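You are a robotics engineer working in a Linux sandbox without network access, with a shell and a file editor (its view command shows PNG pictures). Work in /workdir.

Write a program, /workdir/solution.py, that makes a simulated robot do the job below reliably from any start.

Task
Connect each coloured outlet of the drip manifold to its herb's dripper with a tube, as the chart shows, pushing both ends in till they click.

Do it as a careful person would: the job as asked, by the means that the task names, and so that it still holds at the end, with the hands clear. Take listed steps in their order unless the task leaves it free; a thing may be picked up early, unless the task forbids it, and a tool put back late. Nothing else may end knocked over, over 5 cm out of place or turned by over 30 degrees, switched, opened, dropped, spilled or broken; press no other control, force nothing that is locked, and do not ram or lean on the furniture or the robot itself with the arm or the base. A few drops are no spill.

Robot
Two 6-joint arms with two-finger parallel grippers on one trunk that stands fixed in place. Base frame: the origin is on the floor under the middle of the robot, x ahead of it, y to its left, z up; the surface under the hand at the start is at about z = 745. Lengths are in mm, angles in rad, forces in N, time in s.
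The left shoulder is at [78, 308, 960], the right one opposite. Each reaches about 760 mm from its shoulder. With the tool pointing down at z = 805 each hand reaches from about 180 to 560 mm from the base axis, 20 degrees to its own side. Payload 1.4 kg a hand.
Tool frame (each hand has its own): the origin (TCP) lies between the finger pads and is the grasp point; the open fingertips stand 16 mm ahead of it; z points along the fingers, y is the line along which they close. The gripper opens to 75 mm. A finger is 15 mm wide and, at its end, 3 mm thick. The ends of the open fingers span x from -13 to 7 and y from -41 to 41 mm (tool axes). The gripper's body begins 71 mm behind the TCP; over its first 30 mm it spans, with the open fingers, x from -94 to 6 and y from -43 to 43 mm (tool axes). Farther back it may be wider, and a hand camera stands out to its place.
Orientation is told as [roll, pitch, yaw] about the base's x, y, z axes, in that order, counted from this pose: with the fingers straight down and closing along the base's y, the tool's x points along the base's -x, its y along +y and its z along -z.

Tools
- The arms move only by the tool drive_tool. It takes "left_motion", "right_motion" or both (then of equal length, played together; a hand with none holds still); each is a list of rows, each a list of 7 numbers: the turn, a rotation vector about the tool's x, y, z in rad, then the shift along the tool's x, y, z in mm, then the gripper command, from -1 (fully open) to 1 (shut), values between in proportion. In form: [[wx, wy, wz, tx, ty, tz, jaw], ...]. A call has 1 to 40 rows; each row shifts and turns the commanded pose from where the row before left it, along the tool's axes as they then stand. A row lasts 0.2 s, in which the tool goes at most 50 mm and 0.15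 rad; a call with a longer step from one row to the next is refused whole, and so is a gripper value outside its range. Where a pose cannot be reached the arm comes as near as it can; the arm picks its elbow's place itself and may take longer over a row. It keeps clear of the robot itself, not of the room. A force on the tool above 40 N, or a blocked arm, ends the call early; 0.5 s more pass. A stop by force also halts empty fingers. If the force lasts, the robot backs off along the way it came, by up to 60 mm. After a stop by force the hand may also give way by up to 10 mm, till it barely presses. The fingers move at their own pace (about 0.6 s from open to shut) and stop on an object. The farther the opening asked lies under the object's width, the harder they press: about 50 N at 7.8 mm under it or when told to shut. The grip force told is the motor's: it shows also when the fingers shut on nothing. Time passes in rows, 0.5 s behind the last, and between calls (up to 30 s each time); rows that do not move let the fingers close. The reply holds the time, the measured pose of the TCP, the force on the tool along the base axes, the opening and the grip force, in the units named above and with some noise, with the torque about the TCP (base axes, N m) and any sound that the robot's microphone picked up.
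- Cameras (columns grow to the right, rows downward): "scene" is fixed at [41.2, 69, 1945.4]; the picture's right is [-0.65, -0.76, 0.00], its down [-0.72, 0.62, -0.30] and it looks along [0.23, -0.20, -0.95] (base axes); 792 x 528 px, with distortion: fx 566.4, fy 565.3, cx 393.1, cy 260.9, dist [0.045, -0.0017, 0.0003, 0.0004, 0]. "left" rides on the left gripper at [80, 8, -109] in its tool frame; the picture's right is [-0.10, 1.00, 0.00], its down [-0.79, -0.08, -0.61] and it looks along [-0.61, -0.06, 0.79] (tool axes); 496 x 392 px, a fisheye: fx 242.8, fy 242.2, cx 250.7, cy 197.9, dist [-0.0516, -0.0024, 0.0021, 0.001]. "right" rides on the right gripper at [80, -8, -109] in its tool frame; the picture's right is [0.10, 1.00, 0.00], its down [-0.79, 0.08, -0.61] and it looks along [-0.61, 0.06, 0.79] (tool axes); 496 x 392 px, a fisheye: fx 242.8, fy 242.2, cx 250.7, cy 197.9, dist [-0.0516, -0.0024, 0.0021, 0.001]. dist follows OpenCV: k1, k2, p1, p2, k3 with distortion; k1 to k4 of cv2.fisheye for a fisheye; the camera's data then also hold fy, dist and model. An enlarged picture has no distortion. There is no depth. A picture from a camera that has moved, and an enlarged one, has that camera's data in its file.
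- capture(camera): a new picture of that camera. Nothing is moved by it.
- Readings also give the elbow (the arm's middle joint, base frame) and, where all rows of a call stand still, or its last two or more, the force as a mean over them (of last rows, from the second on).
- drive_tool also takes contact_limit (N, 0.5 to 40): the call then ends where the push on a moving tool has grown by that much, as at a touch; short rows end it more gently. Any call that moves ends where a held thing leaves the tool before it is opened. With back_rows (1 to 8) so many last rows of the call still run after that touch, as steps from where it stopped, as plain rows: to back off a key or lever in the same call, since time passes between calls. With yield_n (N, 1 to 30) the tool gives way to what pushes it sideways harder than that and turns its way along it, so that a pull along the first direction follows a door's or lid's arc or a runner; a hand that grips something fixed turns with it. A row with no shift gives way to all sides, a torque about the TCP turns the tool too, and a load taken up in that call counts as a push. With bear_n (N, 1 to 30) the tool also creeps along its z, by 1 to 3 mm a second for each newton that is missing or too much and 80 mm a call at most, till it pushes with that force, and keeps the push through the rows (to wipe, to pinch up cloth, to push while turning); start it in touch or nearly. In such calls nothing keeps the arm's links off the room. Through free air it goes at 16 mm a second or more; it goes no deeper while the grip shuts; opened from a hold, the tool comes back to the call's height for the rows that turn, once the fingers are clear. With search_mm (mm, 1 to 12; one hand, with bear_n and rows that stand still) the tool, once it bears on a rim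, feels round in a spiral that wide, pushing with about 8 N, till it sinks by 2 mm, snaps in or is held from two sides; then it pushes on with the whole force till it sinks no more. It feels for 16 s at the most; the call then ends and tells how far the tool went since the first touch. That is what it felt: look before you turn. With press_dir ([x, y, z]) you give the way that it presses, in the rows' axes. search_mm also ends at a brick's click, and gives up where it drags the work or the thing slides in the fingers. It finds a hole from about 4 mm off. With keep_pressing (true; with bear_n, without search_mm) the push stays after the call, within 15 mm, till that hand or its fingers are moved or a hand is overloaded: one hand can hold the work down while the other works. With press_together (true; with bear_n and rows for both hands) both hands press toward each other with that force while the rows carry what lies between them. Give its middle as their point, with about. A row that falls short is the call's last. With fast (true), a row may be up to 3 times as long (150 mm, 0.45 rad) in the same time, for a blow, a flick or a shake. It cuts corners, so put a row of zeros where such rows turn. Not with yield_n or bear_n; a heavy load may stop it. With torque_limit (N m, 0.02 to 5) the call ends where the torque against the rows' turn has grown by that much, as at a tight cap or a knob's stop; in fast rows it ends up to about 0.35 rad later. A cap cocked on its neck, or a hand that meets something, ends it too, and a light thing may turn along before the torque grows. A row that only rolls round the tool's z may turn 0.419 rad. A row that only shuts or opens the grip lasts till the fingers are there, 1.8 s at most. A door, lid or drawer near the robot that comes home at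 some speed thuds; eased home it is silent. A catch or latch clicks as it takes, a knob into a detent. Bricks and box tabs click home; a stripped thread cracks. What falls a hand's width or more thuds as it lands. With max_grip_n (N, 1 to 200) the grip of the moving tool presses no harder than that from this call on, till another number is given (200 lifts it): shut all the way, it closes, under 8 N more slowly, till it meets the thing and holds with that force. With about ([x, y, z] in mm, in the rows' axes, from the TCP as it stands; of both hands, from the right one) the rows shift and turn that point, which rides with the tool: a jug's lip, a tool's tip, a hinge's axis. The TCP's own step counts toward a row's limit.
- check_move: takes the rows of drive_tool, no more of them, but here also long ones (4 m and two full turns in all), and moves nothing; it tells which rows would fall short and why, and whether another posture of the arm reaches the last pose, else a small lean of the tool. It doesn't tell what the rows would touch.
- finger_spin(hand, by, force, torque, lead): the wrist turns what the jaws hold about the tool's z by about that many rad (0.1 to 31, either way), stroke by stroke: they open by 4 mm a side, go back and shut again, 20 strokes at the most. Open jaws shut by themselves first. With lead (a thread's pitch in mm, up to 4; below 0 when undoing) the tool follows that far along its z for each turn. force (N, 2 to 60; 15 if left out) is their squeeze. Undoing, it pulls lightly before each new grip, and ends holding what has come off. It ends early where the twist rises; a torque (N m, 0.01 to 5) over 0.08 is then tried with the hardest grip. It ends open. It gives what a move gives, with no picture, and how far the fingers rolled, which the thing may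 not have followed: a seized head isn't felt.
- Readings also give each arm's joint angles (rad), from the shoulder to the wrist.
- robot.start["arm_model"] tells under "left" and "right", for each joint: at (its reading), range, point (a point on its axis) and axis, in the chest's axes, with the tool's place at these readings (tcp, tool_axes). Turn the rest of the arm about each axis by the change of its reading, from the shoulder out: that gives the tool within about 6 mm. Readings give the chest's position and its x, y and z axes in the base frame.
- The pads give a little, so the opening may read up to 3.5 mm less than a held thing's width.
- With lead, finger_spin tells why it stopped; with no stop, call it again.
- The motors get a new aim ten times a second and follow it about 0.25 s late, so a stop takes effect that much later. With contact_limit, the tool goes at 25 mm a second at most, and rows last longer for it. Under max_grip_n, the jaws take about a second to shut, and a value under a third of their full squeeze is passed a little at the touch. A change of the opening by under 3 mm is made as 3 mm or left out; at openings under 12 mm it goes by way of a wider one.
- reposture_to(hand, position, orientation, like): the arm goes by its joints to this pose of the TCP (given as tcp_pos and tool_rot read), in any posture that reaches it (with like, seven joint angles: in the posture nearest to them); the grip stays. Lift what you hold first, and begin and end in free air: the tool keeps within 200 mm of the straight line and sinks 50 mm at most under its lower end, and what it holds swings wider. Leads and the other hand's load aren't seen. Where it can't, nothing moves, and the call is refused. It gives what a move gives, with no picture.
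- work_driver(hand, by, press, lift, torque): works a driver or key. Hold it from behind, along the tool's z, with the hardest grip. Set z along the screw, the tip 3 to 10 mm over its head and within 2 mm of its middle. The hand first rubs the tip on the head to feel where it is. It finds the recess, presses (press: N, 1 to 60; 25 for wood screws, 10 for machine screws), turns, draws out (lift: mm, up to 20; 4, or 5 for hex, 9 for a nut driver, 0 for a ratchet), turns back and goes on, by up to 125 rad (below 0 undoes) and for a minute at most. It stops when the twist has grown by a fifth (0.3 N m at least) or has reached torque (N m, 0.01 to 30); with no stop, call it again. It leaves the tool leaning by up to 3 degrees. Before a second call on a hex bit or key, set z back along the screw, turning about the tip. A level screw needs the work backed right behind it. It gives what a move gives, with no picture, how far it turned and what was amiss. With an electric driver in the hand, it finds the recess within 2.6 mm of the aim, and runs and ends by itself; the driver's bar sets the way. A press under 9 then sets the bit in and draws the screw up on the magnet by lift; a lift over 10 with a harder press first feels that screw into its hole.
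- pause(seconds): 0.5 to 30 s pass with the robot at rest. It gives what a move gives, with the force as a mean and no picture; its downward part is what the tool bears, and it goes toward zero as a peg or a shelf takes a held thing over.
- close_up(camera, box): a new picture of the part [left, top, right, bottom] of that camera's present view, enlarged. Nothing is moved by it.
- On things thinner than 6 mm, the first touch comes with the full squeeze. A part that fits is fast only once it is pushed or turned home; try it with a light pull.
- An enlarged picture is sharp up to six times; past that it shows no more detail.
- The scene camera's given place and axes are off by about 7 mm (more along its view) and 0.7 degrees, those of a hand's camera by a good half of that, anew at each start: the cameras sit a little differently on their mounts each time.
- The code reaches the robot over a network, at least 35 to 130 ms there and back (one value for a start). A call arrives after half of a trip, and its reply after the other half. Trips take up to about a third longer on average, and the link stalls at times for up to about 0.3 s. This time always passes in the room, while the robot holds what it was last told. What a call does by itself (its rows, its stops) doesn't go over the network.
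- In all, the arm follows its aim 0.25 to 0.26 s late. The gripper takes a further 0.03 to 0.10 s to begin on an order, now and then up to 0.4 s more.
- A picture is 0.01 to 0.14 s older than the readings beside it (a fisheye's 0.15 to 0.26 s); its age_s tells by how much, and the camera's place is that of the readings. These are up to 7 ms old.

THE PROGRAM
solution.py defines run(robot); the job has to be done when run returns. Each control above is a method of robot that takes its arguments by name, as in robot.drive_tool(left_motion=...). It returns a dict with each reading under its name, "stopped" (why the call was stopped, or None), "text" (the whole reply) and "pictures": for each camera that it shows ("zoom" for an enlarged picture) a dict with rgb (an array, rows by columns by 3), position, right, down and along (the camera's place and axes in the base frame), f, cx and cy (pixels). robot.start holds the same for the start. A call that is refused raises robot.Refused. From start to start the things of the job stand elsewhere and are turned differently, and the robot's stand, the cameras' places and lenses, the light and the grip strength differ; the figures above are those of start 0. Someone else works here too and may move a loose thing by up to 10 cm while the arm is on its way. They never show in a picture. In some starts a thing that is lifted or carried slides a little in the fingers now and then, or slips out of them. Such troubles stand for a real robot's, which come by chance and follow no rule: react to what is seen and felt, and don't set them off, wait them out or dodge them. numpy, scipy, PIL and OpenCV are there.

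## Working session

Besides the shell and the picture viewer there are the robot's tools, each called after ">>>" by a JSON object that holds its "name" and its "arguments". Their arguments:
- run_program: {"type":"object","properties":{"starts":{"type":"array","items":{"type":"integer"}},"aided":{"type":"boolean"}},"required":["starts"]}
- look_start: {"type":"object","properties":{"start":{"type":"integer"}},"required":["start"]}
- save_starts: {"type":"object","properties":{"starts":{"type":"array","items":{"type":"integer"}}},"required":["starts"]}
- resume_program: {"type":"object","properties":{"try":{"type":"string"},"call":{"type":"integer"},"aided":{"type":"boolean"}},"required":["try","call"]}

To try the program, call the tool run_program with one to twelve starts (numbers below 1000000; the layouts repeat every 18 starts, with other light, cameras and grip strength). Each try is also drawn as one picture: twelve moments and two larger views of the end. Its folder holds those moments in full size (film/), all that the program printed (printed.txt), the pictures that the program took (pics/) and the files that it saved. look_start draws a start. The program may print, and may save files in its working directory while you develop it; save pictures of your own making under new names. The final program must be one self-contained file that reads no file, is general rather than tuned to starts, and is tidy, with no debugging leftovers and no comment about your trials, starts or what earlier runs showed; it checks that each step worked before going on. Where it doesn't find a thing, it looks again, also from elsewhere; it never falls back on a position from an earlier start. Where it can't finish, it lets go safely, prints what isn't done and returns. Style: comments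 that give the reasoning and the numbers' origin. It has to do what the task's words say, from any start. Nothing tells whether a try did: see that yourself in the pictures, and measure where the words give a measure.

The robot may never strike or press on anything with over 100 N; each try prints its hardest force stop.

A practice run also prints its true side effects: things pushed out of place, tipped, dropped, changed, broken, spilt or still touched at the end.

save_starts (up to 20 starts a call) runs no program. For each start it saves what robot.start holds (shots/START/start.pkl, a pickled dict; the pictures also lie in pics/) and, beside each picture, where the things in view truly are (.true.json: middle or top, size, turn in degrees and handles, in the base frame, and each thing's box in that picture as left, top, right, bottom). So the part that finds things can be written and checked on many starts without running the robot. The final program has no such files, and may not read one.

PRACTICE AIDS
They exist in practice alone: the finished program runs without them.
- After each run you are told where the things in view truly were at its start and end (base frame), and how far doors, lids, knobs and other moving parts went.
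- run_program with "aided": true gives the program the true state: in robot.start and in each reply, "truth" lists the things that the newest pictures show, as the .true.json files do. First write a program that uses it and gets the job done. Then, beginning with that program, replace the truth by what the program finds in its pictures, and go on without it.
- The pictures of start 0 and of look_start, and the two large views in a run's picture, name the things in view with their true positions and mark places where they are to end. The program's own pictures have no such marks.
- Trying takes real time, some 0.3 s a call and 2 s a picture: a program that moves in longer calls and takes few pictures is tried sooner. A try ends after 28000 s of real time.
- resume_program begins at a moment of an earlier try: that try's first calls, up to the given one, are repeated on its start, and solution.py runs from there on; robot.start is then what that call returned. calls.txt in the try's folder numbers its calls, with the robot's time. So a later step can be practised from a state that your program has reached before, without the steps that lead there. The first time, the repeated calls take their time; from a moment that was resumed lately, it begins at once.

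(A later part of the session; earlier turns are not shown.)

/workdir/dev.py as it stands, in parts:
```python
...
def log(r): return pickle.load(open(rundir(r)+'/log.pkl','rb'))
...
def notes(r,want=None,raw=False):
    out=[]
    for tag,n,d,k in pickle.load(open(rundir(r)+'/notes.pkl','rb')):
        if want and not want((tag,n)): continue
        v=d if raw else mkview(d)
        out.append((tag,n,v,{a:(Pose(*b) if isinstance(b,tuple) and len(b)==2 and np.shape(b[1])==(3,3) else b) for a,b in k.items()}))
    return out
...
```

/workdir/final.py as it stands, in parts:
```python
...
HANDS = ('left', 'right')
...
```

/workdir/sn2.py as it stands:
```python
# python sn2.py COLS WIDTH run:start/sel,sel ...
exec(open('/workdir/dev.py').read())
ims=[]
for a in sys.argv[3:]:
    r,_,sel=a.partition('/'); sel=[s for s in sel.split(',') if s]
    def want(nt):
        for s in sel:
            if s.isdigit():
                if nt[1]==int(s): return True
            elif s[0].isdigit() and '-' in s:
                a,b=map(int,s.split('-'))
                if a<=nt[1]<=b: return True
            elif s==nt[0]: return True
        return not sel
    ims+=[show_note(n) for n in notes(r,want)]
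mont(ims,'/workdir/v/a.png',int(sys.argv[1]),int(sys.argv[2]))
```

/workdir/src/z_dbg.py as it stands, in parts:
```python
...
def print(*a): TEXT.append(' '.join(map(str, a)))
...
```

View /workdir/v/a.png

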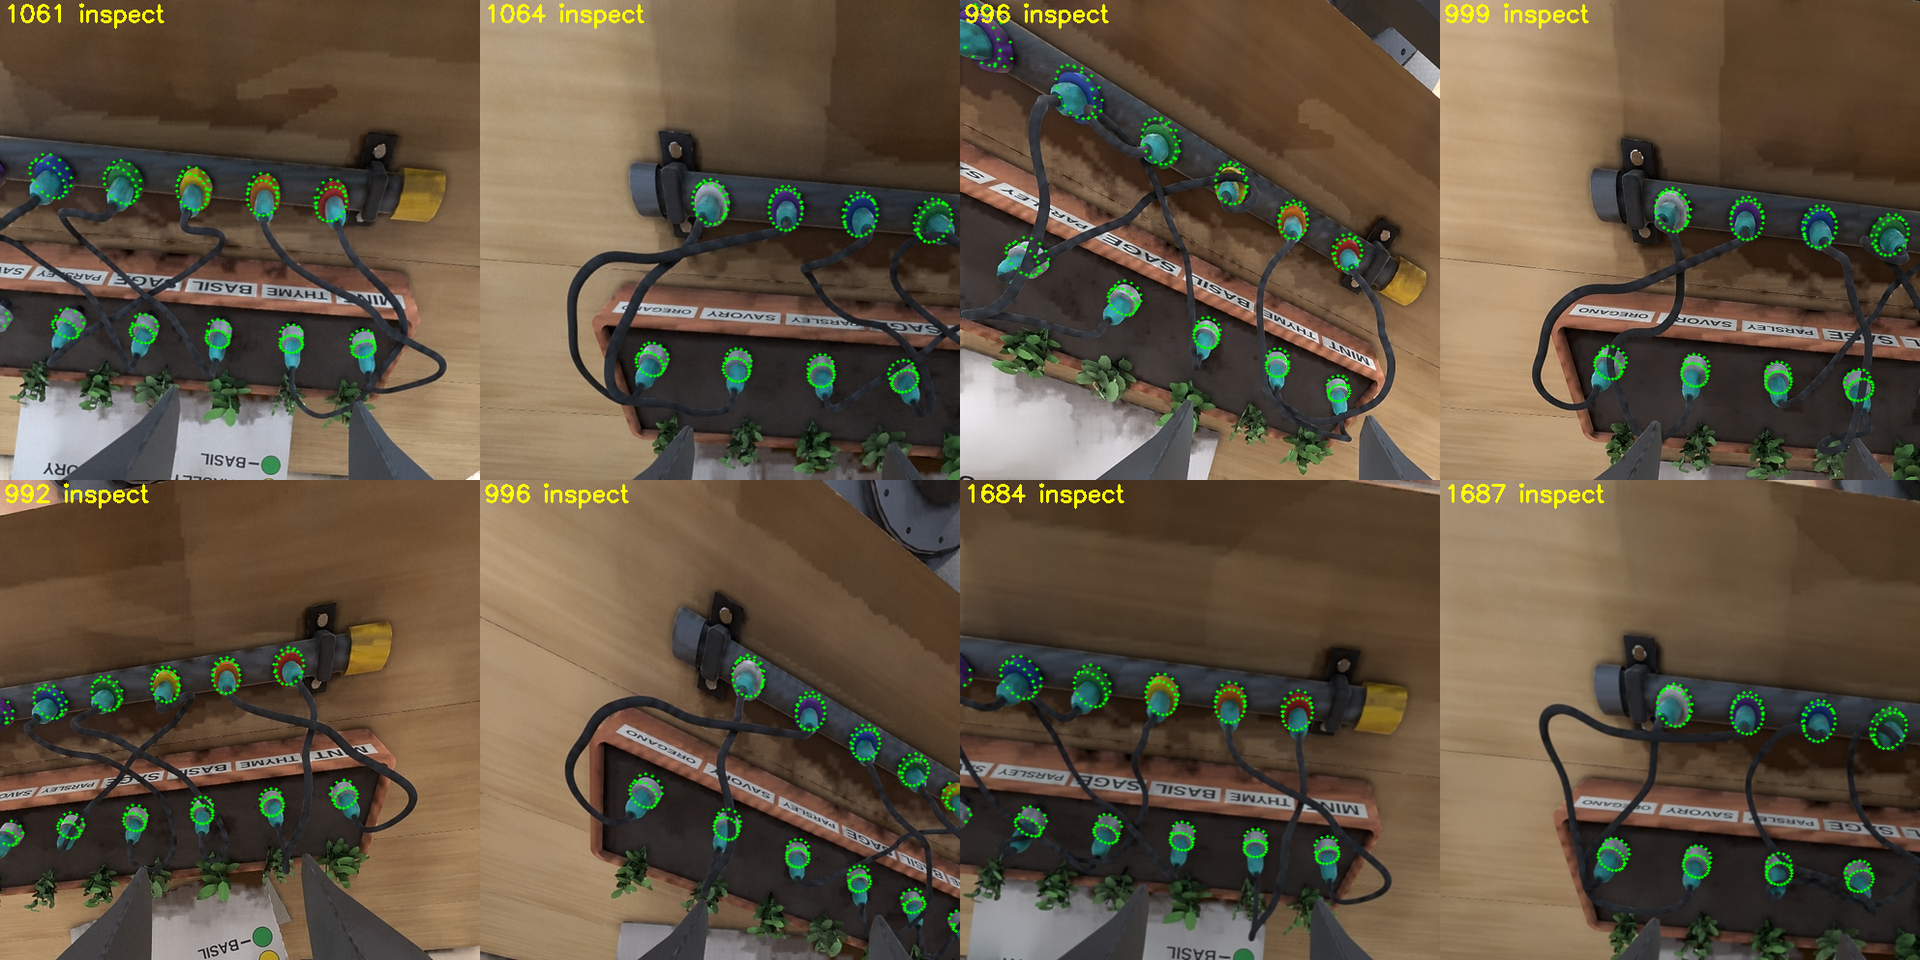

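```bash
cd /workdir; sed -n '76,131p' runs/048_start111/dbg.txt | cut -c1-200
```

```text
SHIFT right 13 cost 0.1 yaw 81 az 91 slant 29 151
  held slant 32.1 lat -0.2 face [ 6.  -1.5 25.8] over 18.8 q 0.53 tilt 3.1 w 13.0 None
     # 161 ['heard=pop']
  held slant 57.1 lat -1.0 face [11.6 -1.1 22.8] over 18.7 q 0.69 tilt 28.1 w 13.0 None
  carry 2 yaw -50 az -50 lean 29 n=163 need 140
  held slant 55.8 lat -0.3 face [11.6  0.2 23.3] over 19.0 q 0.70 tilt 26.9 w 13.0 None
     socket q 0.93 [-0.2  1.6  0.6] tip [19.6  0.9 13. ]
  pivot push 3.0 short -6.9 tilt -1/-4 off [-0.  -0.7 -4.9] give 4.3 (0.1, 8.3)
  pivot push 1.4 short -5.3 tilt -15/-4 off [-0.   1.6  2.6] give 4.3 (0.0, 11.6)
  AGAIN the connector is not in the hand 176
Setback with the tube from outlet 3 to dripper 5 (counted from the left): the connector is not in the hand
TROUBLE the connector is not in the hand 177
  put down at [ -58.7 -232.7    7.8] 45 180
  candidates [(10.9, 262, -379, 6), (11.4, 13, -380, 6), (5.4, 275, -297, 6), (8.2, -62, -300, 6), (8.5, 344, -310, 6), (2.5, 10, -183, 38)]
  candidates [(10.9, 262, -379, 6), (11.4, 13, -380, 6), (5.4, 275, -297, 6), (8.2, -62, -300, 6), (8.5, 344, -310, 6), (2.5, 10, -183, 38), (10.8, 263, -378, 6), (8.6, 345, -307, 6), (2.5, 12, -182, 
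 E2 right 199 landed 270 err 12 tilt 34 askew -8 cost 0.5
  grasp slant 68 twist -0 roll 0 lean 34 open 34 back 16
  rest q 1.13 tilt 91 az 179 [ -52.1 -299.1    5.4] None
Setback with the tube from outlet 3 to dripper 5 (counted from the left): this connector belongs to another tube
TROUBLE this connector belongs to another tube 201
  candidates [(11.0, 263, -379, 6), (5.5, 277, -297, 6), (8.4, -61, -300, 6), (11.2, 14, -381, 6), (8.8, 345, -308, 6), (2.5, 19, -170, 6)]
  candidates [(11.0, 263, -379, 6), (5.5, 277, -297, 6), (8.3, -61, -300, 6), (11.2, 14, -380, 6), (8.8, 345, -308, 6), (2.5, 19, -170, 6), (8.7, 344, -309, 6), (5.4, 276, -299, 6), (2.5, 12, -184, 37
  candidates [(11.0, 263, -379, 6), (5.5, 277, -297, 6), (8.3, -61, -300, 6), (11.2, 14, -380, 6), (8.8, 345, -308, 6), (2.5, 19, -170, 6), (8.7, 344, -309, 6), (5.4, 276, -299, 6), (2.5, 12, -184, 37
  candidates [(11.0, 263, -379, 6), (5.5, 277, -297, 6), (8.3, -61, -299, 6), (11.2, 14, -380, 6), (8.7, 344, -308, 6), (2.5, 19, -170, 6), (8.7, 344, -309, 6), (5.4, 276, -299, 6), (2.5, 12, -183, 37
 E2 left 232 landed 162 err 1 tilt 29 askew 128 cost inf
RELAY right 232
  held slant 33.1 lat 0.2 face [ 8.4  0.7 24.2] over 18.7 q 0.64 tilt 3.8 w 12.6 None
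     # 242 ['heard=pop']
  held slant 35.9 lat -0.3 face [ 7.9  0.5 25.2] over 19.1 q 0.81 tilt 6.8 w 12.6 None
  carry 13 yaw -100 az -115 lean 36 n=244 
  lower out 300 height 312 far [   1.9 -380.4  241. ] launch 0.78 -104
  held slant 34.6 lat -0.4 face [ 7.9 -0.1 24.8] over 18.9 q 0.75 tilt 0.8 w 12.6 None
     socket q 0.95 [ 0.6  0.4 -1.3] tip [-0.1 -1.  16.4]
  held slant 34.0 lat -0.1 face [ 8.1  0.4 24.1] over 18.4 q 0.86 tilt 0.7 w 12.6 None
     socket q 0.97 [ 0.4 -0.5 -1.4] tip [-1.2  1.1  7.3]
  entry drop 0.0 None
  held slant 33.7 lat -0.1 face [ 8.2  0.5 24.3] over 18.6 q 0.83 tilt 0.6 w 12.6 None
     socket q 0.92 [ 0.6  0.5 -2.4] tip [ 0.3  8.2 -1.6]
  touch: top-tip [ 2.3 -8.2 -0. ] moved [-0.3 -1.4 -2.5] None
  entry drop 1.6 None
  held slant 33.5 lat -0.2 face [ 7.9  0.1 24.4] over 18.6 q 0.88 tilt 0.3 w 12.6 None
     socket q 0.85 [ 0.6  0.6 -2.5] tip [ 1.7  0.5 -3.1]
  touch: top-tip [ 0.7 -0.4  1.6] moved [0.2 0.5 0.1] None
  entry drop 3.1 None
  press 15.0 0 [-0.9 -1.6 13.6] [ 439.8 -414.5  835.1] None
     # 265 ['heard=snap']
  press 22.0 0 [-1.9 -1.  17.6] [ 439.3 -414.1  830.3] None
  press 22.0 0 [-0.6 -1.5 22. ] [ 439.7 -414.1  830.2] None
  held slant 33.9 lat -0.3 face [ 8.2 -0.1 23.5] over 18.1 q 0.74 tilt 0.6 w 12.6 None
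     socket q 0.74 [ 0.2 -0.2 -1.4] tip [  1.    0.2 -11. ]
  plugged 13 n=268 t=426.8
  candidates [(8.4, -65, -472, 6), (5.1, -62, -299, 6), (3.3, 264, -382, 6), (2.2, 347, -311, 6), (6.0, 13, -381, 6), (2.5, 58, -269, 6)]
  candidates [(8.4, -65, -472, 6), (5.1, -62, -299, 6), (3.3, 264, -382, 6), (2.2, 347, -311, 6), (6.0, 13, -381, 6), (2.5, 58, -269, 6), (3.3, 265, -380, 6), (5.1, -62, -299, 6), (2.1, 278, -298, 6),
  candidates [(8.4, -65, -472, 6), (5.1, -62, -299, 6), (3.3, 264, -382, 6), (2.2, 347, -311, 6), (6.0, 13, -381, 6), (2.5, 58, -269, 6), (3.3, 265, -380, 6), (5.1, -62, -299, 6), (2.1, 278, -298, 6),
 E2 right 293 landed 237 err 86 tilt 45 askew 55 cost 5.6
  grasp slant 28 twist 0 roll 29 lean -8 open 34 back 16
```

```bash
cd /workdir; sed -n '400,426p;448,473p;505,526p;925,944p' runs/048_start111/dbg.txt | cut -c1-200
```

```text
  held slant 24.3 lat -0.1 face [ 6.2  0.1 25.8] over 19.2 q 0.79 tilt 20.4 w 12.8 None
     socket q 0.81 [-0.5  1.1  2.5] tip [17.5  1.1  9.2]
  carry 13 yaw -110 az -120 lean 24 n=810 
  lower out 300 height 443 far [  -5.3 -384.1  232.8] launch 0.79 -114
  held slant 26.3 lat 0.2 face [ 6.5 -0.3 26.1] over 19.5 q 0.65 tilt 1.9 w 12.8 None
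     socket q 0.78 [ 0.6  0.7 -1.6] tip [-0.2  0.5 17.6]
  held slant 31.5 lat 0.3 face [ 6.5  0.  27.4] over 20.4 q 0.68 tilt 5.4 w 12.8 None
     socket q 0.80 [ 0.7  0.7 -1.7] tip [-2.6  0.3  5.9]
  entry drop 0.0 None
  held slant 32.0 lat -0.6 face [ 5.9 -0.2 27.9] over 20.6 q 0.89 tilt 1.3 w 12.8 None
     socket q 0.81 [ 0.4 -0.6 -2.8] tip [-0.3  3.1 -0.7]
  touch: top-tip [ 1.4 -3.1 -0. ] moved [-0.4 -1.7 -1.4] None
  entry drop 2.6 None
  press 15.0 0 [-1.4 -0.3 13.1] [ 438.9 -415.4  836.2] None
  press 22.0 0 [ 1.9 -1.7 21.6] [ 438.7 -414.7  834.7] None
  press 29.0 0 [-1.6 -2.  26.7] [ 436.6 -413.2  829.8] None
  press 29.0 5 [-0.5 -2.1 28.6] [ 436.1 -414.2  827.6] None
  press 29.0 -5 [-0.2  1.1 27.3] [ 435.7 -413.9  825.9] None
  press 35.0 0 [-2.5 -2.7 31.7] [ 436.4 -411.1  819.1] None
  press 35.0 5 [-0.6 -4.1 34.7] [ 436.2 -413.4  818. ] None
  press 35.0 -5 [-1.6  1.3 33.8] [ 435.1 -414.8  817.7] None
  AGAIN the connector does not click 838
  held slant 10.6 lat -1.8 face [ 2.4 -1.5 13. ] over 5.6 q 0.54 tilt 20.4 w 12.9 None
Setback with the tube from outlet 6 to dripper 7 (counted from the left): the connector has slid in the fingers
TROUBLE the connector has slid in the fingers 842
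  put down at [ -50.  -370.     6.5] 0 845
  lower out 340 height 440 far [ 210.5 -422.6  229.6] launch 0.54 30
  held slant 30.0 lat 0.6 face [ 5.4 -0.8 27.1] over 19.7 q 0.71 tilt 7.1 w 12.8 None
     socket q 0.81 [0.1 0.3 1.1] tip [18.7  0.4  8.3]
  carry 13 yaw -90 az -110 lean 30 n=922 
  lower out 300 height 447 far [   5.5 -393.8  236.7] launch 0.77 -93
  held slant 33.3 lat -0.0 face [ 4.9  0.3 28.9] over 20.7 q 0.63 tilt 3.6 w 12.8 None
     socket q 0.69 [ 1.   1.  -1.4] tip [ 1.4  5.4 18.7]
  held slant 30.9 lat 0.2 face [ 5.3  0.3 27.9] over 20.3 q 0.62 tilt 2.0 w 12.8 None
     socket q 0.58 [ 1.1  0.6 -1.7] tip [-2.4  0.4  6.6]
  entry drop 0.0 None
  held slant 32.4 lat 0.2 face [ 5.8  0.5 28.1] over 20.7 q 0.58 tilt 1.7 w 12.8 None
     socket q 0.60 [ 0.5 -0.  -2.7] tip [-2.5  7.3 -1. ]
  touch: top-tip [ 4.  -7.3 -0. ] moved [-0.6 -2.3 -2.1] None
  entry drop 3.5 None
  press 15.0 0 [-0.3  0.2 14.4] [ 439.7 -415.4  835.2] None
  press 22.0 0 [ 0.5 -1.  22.7] [ 438.8 -414.7  833.5] None
  press 29.0 0 [-0.7 -1.4 27.7] [ 435.9 -413.5  826.7] None
  press 29.0 5 [-1.8 -1.9 27.2] [ 435.9 -413.9  825.9] None
  press 29.0 -5 [-1.9  1.  28.1] [ 435.  -413.2  825.3] None
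  press 35.0 0 [ 0.5 -2.4 32.7] [ 435.2 -410.9  819.4] None
  press 35.0 5 [-1.8 -3.4 34.6] [ 435.7 -413.   817.8] None
  press 35.0 -5 [-2.8  2.7 33.4] [ 434.3 -414.1  817.8] None
  AGAIN the connector does not click 950
  held slant 29.1 lat 1.2 face [ 2.7  0.  17.2] over 9.8 q 0.93 tilt 2.1 w 12.8 None
Setback with the tube from outlet 6 to dripper 7 (counted from the left): the connector has slid in the fingers
TROUBLE the connector has slid in the fingers 954
  put down at [ -50.  -370.     6.3] 0 957
  lower out 300 height 446 far [  12.4 -391.   235.3] launch 0.80 -123
  held slant 28.2 lat 0.6 face [ 5.3  0.6 27.9] over 20.5 q 0.66 tilt 1.1 w 12.8 None
     socket q 0.96 [-0.4  0.6 -1.3] tip [-1.9  2.3 16. ]
  held slant 32.0 lat 0.3 face [ 5.3  0.2 28.8] over 20.9 q 0.73 tilt 4.2 w 12.8 None
     socket q 0.95 [-0.2  1.1 -1.4] tip [-1.8 -0.2  5.3]
  entry drop 0.0 None
  held slant 33.1 lat 0.0 face [ 4.5  0.2 29.4] over 20.9 q 0.72 tilt 1.4 w 12.8 None
     socket q 0.78 [ 0.2  0.1 -2.7] tip [-2.2  4.6 -1.1]
  touch: top-tip [ 3.9 -4.6 -0. ] moved [-0.2 -2.  -2. ] None
  entry drop 3.0 None
  press 15.0 0 [ 1.7 -0.9 12.8] [ 439.5 -415.5  836.3] None
  press 22.0 0 [ 0.1 -1.8 21.1] [ 439.2 -415.3  834.2] None
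  press 29.0 0 [-0.3 -2.  28.1] [ 437.5 -414.3  831. ] None
  press 29.0 5 [-0.4 -3.3 27.4] [ 436.9 -415.2  830.2] None
  press 29.0 -5 [-0.4  0.8 25.9] [ 437.5 -415.1  825.1] None
     # 1040 ['heard=snap']
  press 35.0 0 [-2.6 -3.2 30.9] [ 436.4 -414.   817.6] None
  press 22.0 0 [ 0.5 -1.8 22.8] [ 439.  -415.8  823.1] None
  held slant 35.4 lat -0.6 face [ 1.7 -0.1 23.2] over 13.9 q 0.56 tilt 2.4 w 12.8 None
     socket q 0.76 [-1.1 -0.2 -1.4] tip [  0.5   0.1 -10.9]
  plugged 13 n=1043 t=1611.4
  candidates [(0.6, -38, -411, 6), (7.1, 24, -311, 6), (2.6, 362, -321, 6)]
     socket q 0.83 [-1.2  0.7  0.3] tip [ 0.2 -1.2 16.8]
  held slant 42.7 lat -0.0 face [10.7 -0.4 21. ] over 17.5 q 0.82 tilt 0.5 w 12.7 None
     socket q 0.87 [-1.6  0.3  0.2] tip [2.  1.5 5.8]
  entry drop 0.0 None
  held slant 43.0 lat 0.1 face [10.6 -0.5 20.5] over 17.0 q 0.96 tilt 0.6 w 12.7 None
     socket q 0.78 [-2.3 -0.1 -0.8] tip [-0.3  4.2 -0.8]
  touch: top-tip [ 2.3 -4.4 -0. ] moved [ 1.3  0.8 -1.9] None
  entry drop 3.1 None
  press 15.0 0 [-0.9  0.8 13.3] [329.5 -82.7 787.6] None
     # 1671 ["left hand out of reach, approached as far as the arm can=row 3 (row 3: the arm would meet the robot's body; short by 4.0 mm and 0.0 rad)", 'heard=snap']
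     # 1672 ["left hand out of reach, approached as far as the arm can=row 1 (row 1: the arm would meet the robot's body; short by 8.0 mm and 0.017 rad)"]
  held slant 44.9 lat 0.3 face [10.4 -0.5 21. ] over 17.3 q 0.75 tilt 2.1 w 12.7 None
     socket q 0.67 [-2.3  0.4 -3.9] tip [  1.7  -0.  -10.8]
  plugged 1 n=1674 t=2514.1
     # 1675 ['stopped=stopped in row 1 (left hand): the force on the tool passed its limit at 40 N (the readings are from after the stop); the commanded pose is now the measured one']
  AGAIN stopped in row 1 (left hand): the force on the tool passed its limit at 40 N (the readings are from after the stop); the commanded pose is now the measured one 1675
Setback with the tube from outlet 2 to dripper 1 (counted from the left): stopped in row 1 (left hand): the force on the tool passed its limit at 40 N (the readings are from after the stop); the comma
TROUBLE stopped in row 1 (left hand): the force on the tool passed its limit at 40 N (the readings are from after the stop); the commanded pose is now the measured one 1676
  inspect 0 1.0
  inspect 1 1.0
```

```bash
cd /workdir; python sn2.py 4 480 48:111/818-842 48:111/928-954 48:111/1025-1043; python - <<'E'
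exec(open('/workdir/dev.py').read())
L=log('48:111')
for n in range(820,842):
    name,k,r=L[n]; print(n,name,r.get('right_tcp_pos'),r.get('right_wrist_force'),r.get('right_torque'),r.get('right_gripper_force'),r.get('right_gripper_width'))
for s in (108,109,110,111):
    L=log(f'48:{s}'); print(s,[np.percentile([r[h+'_gripper_force'] for _,_,r in L if h+'_gripper_force' in r],95) for h in HANDS])
for s in (103,104,107):
    L=log(f'43:{s}'); print(s,[np.percentile([r[h+'_gripper_force'] for _,_,r in L if h+'_gripper_force' in r],95) for h in HANDS])
E
for s in 108 109 110 111; do echo == $s; grep "press\|plugged\|snap" runs/048_start$s/dbg.txt | awk '/press/{l=l" "$2"/"$3} /plugged/{print $2": "l; l=""}' | tr '\n' ';'; echo; done
```

```text
820 drive_tool [442.3, -413.4, 886.3] [-2.0, -0.1, -0.1] [0.07, -0.03, 0.04] 49.8 12.8
821 drive_tool [445.0, -415.8, 886.9] [-0.7, -0.6, 0.2] [0.05, 0.01, -0.03] 50.6 12.8
822 drive_tool [444.8, -415.7, 886.9] [0.9, 0.6, 0.4] [0.02, 0.02, 0.03] 49.9 12.8
823 drive_tool [442.6, -415.3, 880.8] [0.7, -0.2, 8.4] [-0.05, 0.03, 0.03] 49.5 12.8
824 close_up None None None None None
825 drive_tool [441.5, -415.9, 884.3] [4.6, 1.4, 0.1] [0.01, 0.01, -0.05] 49.9 12.8
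826 drive_tool [437.8, -414.9, 882.0] [2.7, 0.0, 0.0] [0.04, 0.02, 0.01] 49.9 12.8
827 drive_tool [437.5, -415.6, 882.4] [-1.3, 0.7, 0.5] [0.01, -0.01, -0.04] 49.5 12.8
828 drive_tool [439.0, -415.2, 884.0] [-1.4, 0.1, -1.3] [0.01, -0.02, -0.02] 49.8 12.8
829 drive_tool [438.9, -413.9, 878.1] [0.2, 0.2, 6.4] [0.01, 0.0, 0.0] 50.1 12.8
830 drive_tool [438.8, -412.6, 874.7] [-1.4, -0.3, 13.1] [-0.12, -0.03, -0.01] 50.5 12.8
831 drive_tool [438.4, -411.9, 873.1] [1.9, -1.7, 21.6] [-0.16, -0.01, -0.04] 49.6 12.8
832 drive_tool [436.8, -410.5, 868.3] [-1.6, -2.0, 26.7] [-0.21, -0.05, -0.03] 50.3 12.8
833 drive_tool [437.4, -408.5, 865.4] [-0.5, -2.1, 28.6] [-0.18, 0.09, -0.04] 49.7 12.8
834 drive_tool [434.5, -413.0, 864.5] [-0.2, 1.1, 27.3] [-0.36, 0.01, 0.01] 49.9 12.8
835 drive_tool [436.2, -409.2, 857.6] [-2.5, -2.7, 31.7] [-0.16, -0.06, -0.01] 50.0 12.8
836 drive_tool [437.5, -408.3, 855.9] [-0.6, -4.1, 34.7] [0.04, 0.03, -0.02] 50.4 12.9
837 drive_tool [434.0, -413.6, 856.2] [-1.6, 1.3, 33.8] [-0.47, -0.09, -0.01] 49.9 12.9
838 drive_tool [438.0, -413.0, 866.6] [-5.0, -0.5, -4.1] [0.02, -0.05, 0.03] 49.6 12.9
839 close_up None None None None None
840 drive_tool [438.0, -413.0, 866.6] [-4.7, -0.2, -2.9] [-0.01, -0.08, 0.03] 50.3 12.9
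841 drive_tool [438.5, -413.6, 901.7] [-1.4, -0.3, -0.8] [0.03, -0.02, 0.03] 49.9 12.9
108 [np.float64(50.2), np.float64(50.4)]
109 [np.float64(55.3), np.float64(55.3)]
110 [np.float64(55.3), np.float64(55.2)]
111 [np.float64(49.8), np.float64(50.4)]
103 [np.float64(57.3), np.float64(57.2)]
104 [np.float64(57.2), np.float64(57.3)]
107 [np.float64(56.2), np.float64(56.3)]
== 108
13:  15.0/0 22.0/0 22.0/0;11:  15.0/0 22.0/0 29.0/0 29.0/5 22.0/5;2:  15.0/0 22.0/0 22.0/0;12:  15.0/0 22.0/0 22.0/0;6:  15.0/0 22.0/0 22.0/0;13:  15.0/0 22.0/0 22.0/0;5:  15.0/0 22.0/0 22.0/0;7:  15.0/0 22.0/0 22.0/0;10:  15.0/0 22.0/0 22.0/0;4:  15.0/0 22.0/0 22.0/0;7:  15.0/0 22.0/0 22.0/0;9:  15.0/0 22.0/0 22.0/0;3:  15.0/0 22.0/0 22.0/0;7:  15.0/0 22.0/0 22.0/0;0:  15.0/0 22.0/0 22.0/0;8:  15.0/0 22.0/0 22.0/0;7:  15.0/0 22.0/0 22.0/0;1:  15.0/0 22.0/0 22.0/0;
== 109
13:  15.0/0 22.0/0 22.0/0;11:  15.0/0 22.0/0 22.0/0;2:  15.0/0 22.0/0 29.0/0 22.0/0;12:  15.0/0 22.0/0 29.0/0 22.0/0;6:  15.0/0 22.0/0 22.0/0;13:  15.0/0 22.0/0 22.0/0;5:  15.0/0 22.0/0 29.0/0 22.0/0;8:  15.0/0 22.0/0 22.0/0;10:  15.0/0 22.0/0 22.0/0;4:  15.0/0 22.0/0 22.0/0;7:  15.0/0 22.0/0 22.0/0;9:  15.0/0 22.0/0 22.0/0;3:  15.0/0 22.0/0 22.0/0;0:  15.0/0 22.0/0 22.0/0;8:  15.0/0 22.0/0 29.0/0 22.0/0;7:  15.0/0 22.0/0 22.0/0;1:  15.0/0 22.0/0 22.0/0;
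== 110
13:  15.0/0 22.0/0 22.0/0;11:  15.0/0 22.0/0 22.0/0;2:  15.0/0 22.0/0 22.0/0;6:  15.0/0 22.0/0 22.0/0;12:  15.0/0 22.0/0 22.0/0;13:  15.0/0 22.0/0 22.0/0;5:  15.0/0 22.0/0 22.0/0;7:  15.0/0 22.0/0 22.0/0;10:  15.0/0 22.0/0 22.0/0;4:  15.0/0 22.0/0 22.0/0;7:  15.0/0 22.0/0 22.0/0;9:  15.0/0 22.0/0 22.0/0;3:  15.0/0 22.0/0 22.0/0;0:  15.0/0 22.0/0 22.0/0;8:  15.0/0 22.0/0 22.0/0;7:  15.0/0 22.0/0 22.0/0;1:  15.0/0 22.0/0 22.0/0;
== 111
13:  15.0/0 22.0/0 22.0/0;11:  15.0/0 22.0/0 22.0/0;13:  15.0/0 22.0/0 22.0/0;13:  15.0/0 22.0/0 22.0/0;12:  15.0/0 22.0/0 22.0/0;2:  15.0/0 22.0/0 22.0/0;11:  15.0/0 22.0/0 22.0/0;12:  15.0/0 22.0/0 22.0/0;6:  15.0/0 22.0/0 22.0/0;13:  15.0/0 22.0/0 29.0/0 29.0/5 29.0/-5 35.0/0 35.0/5 35.0/-5 15.0/0 22.0/0 29.0/0 29.0/5 29.0/-5 35.0/0 35.0/5 35.0/-5 15.0/0 22.0/0 29.0/0 29.0/5 29.0/-5 35.0/0 22.0/0;5:  15.0/0 22.0/0 22.0/0;8:  15.0/0 22.0/0 22.0/0;10:  15.0/0 22.0/0 22.0/0;4:  15.0/0 22.0/0 22.0/0;7:  15.0/0 22.0/0 22.0/0;9:  15.0/0 22.0/0 22.0/0;3:  15.0/0 22.0/0 22.0/0;0:  15.0/0 22.0/0 22.0/0;8:  15.0/0 22.0/0 22.0/0;7:  15.0/0 22.0/0 22.0/0;1:  15.0/0;
```

View /workdir/v/a.png

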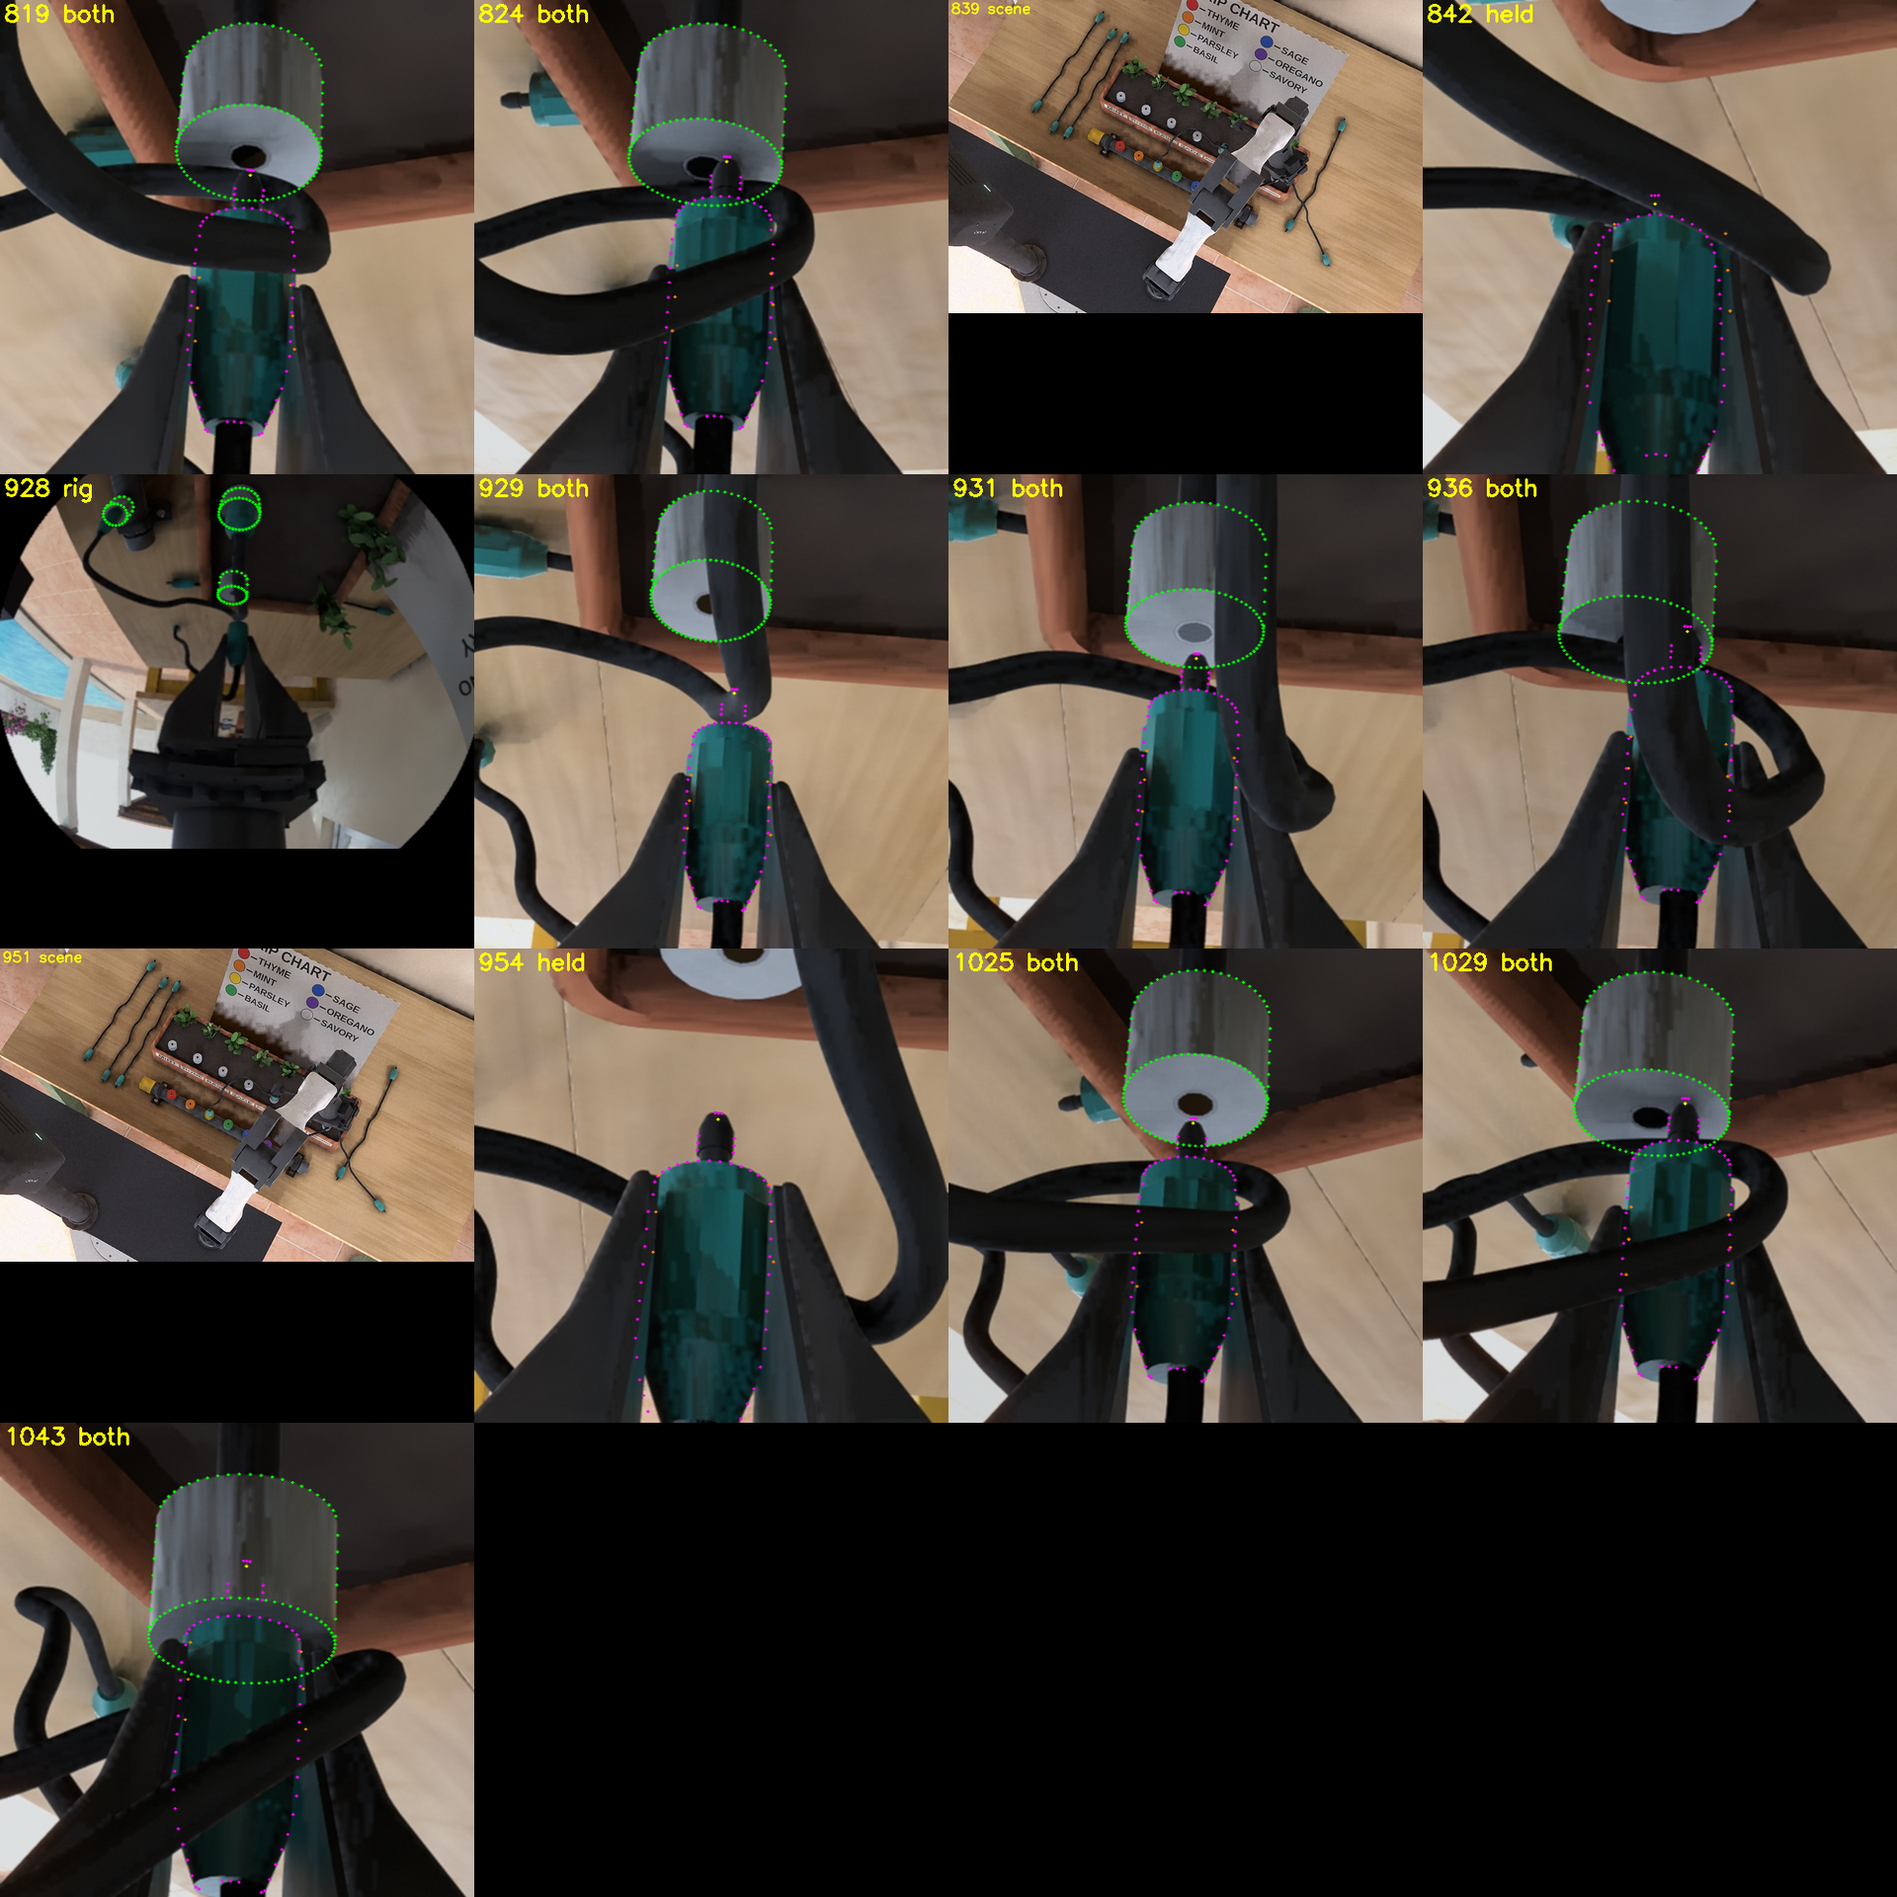

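```bash
cd /workdir; python - <<'E'
exec(open('/workdir/dev.py').read())
print([(t,n) for t,n,v,k in notes('48:111',lambda x:740<x[1]<820,raw=True)])
E
sed -n '340,400p' runs/048_start111/dbg.txt | grep "carry\|plugged\|lower\|TUBE"| cut -c1-150; python sn2.py 3 640 48:111/748-752,766-772,792-796,810-817
```

```text
[('both', 741), ('scene', 745), ('rig', 746), ('both', 747), ('both', 749), ('both', 752), ('both', 761), ('rest', 765), ('scene', 766), ('zone', 772), ('zoom', 773), ('zoom', 774), ('zone', 777), ('zoom', 778), ('zoom', 779), ('zoom', 780), ('rest', 782), ('rest', 784), ('rest', 788), ('held', 790), ('scene', 796), ('rig', 797), ('both', 798), ('both', 810), ('scene', 815), ('rig', 816), ('both', 817), ('both', 819)]
  plugged 12 n=704 t=1044.0
  carry 5 yaw -38 az -18 lean 35 n=724 need 102
  carry 6 yaw 52 az 12 lean 32 n=741 need 125
  plugged 6 n=761 t=1120.6
TUBE (5, 13) right [inf 3.3] [  15.1 -380.1    6.4] 763 1123.6
TUBE (5, 13) right [inf 3.3] [ -61.8 -307.3    6.5] 780 1153.4
  carry 0 yaw -40 az -35 lean 45 n=791 
  lower out 300 height 480 far [158.6  79.9 269.6] launch 0.80 -44
```

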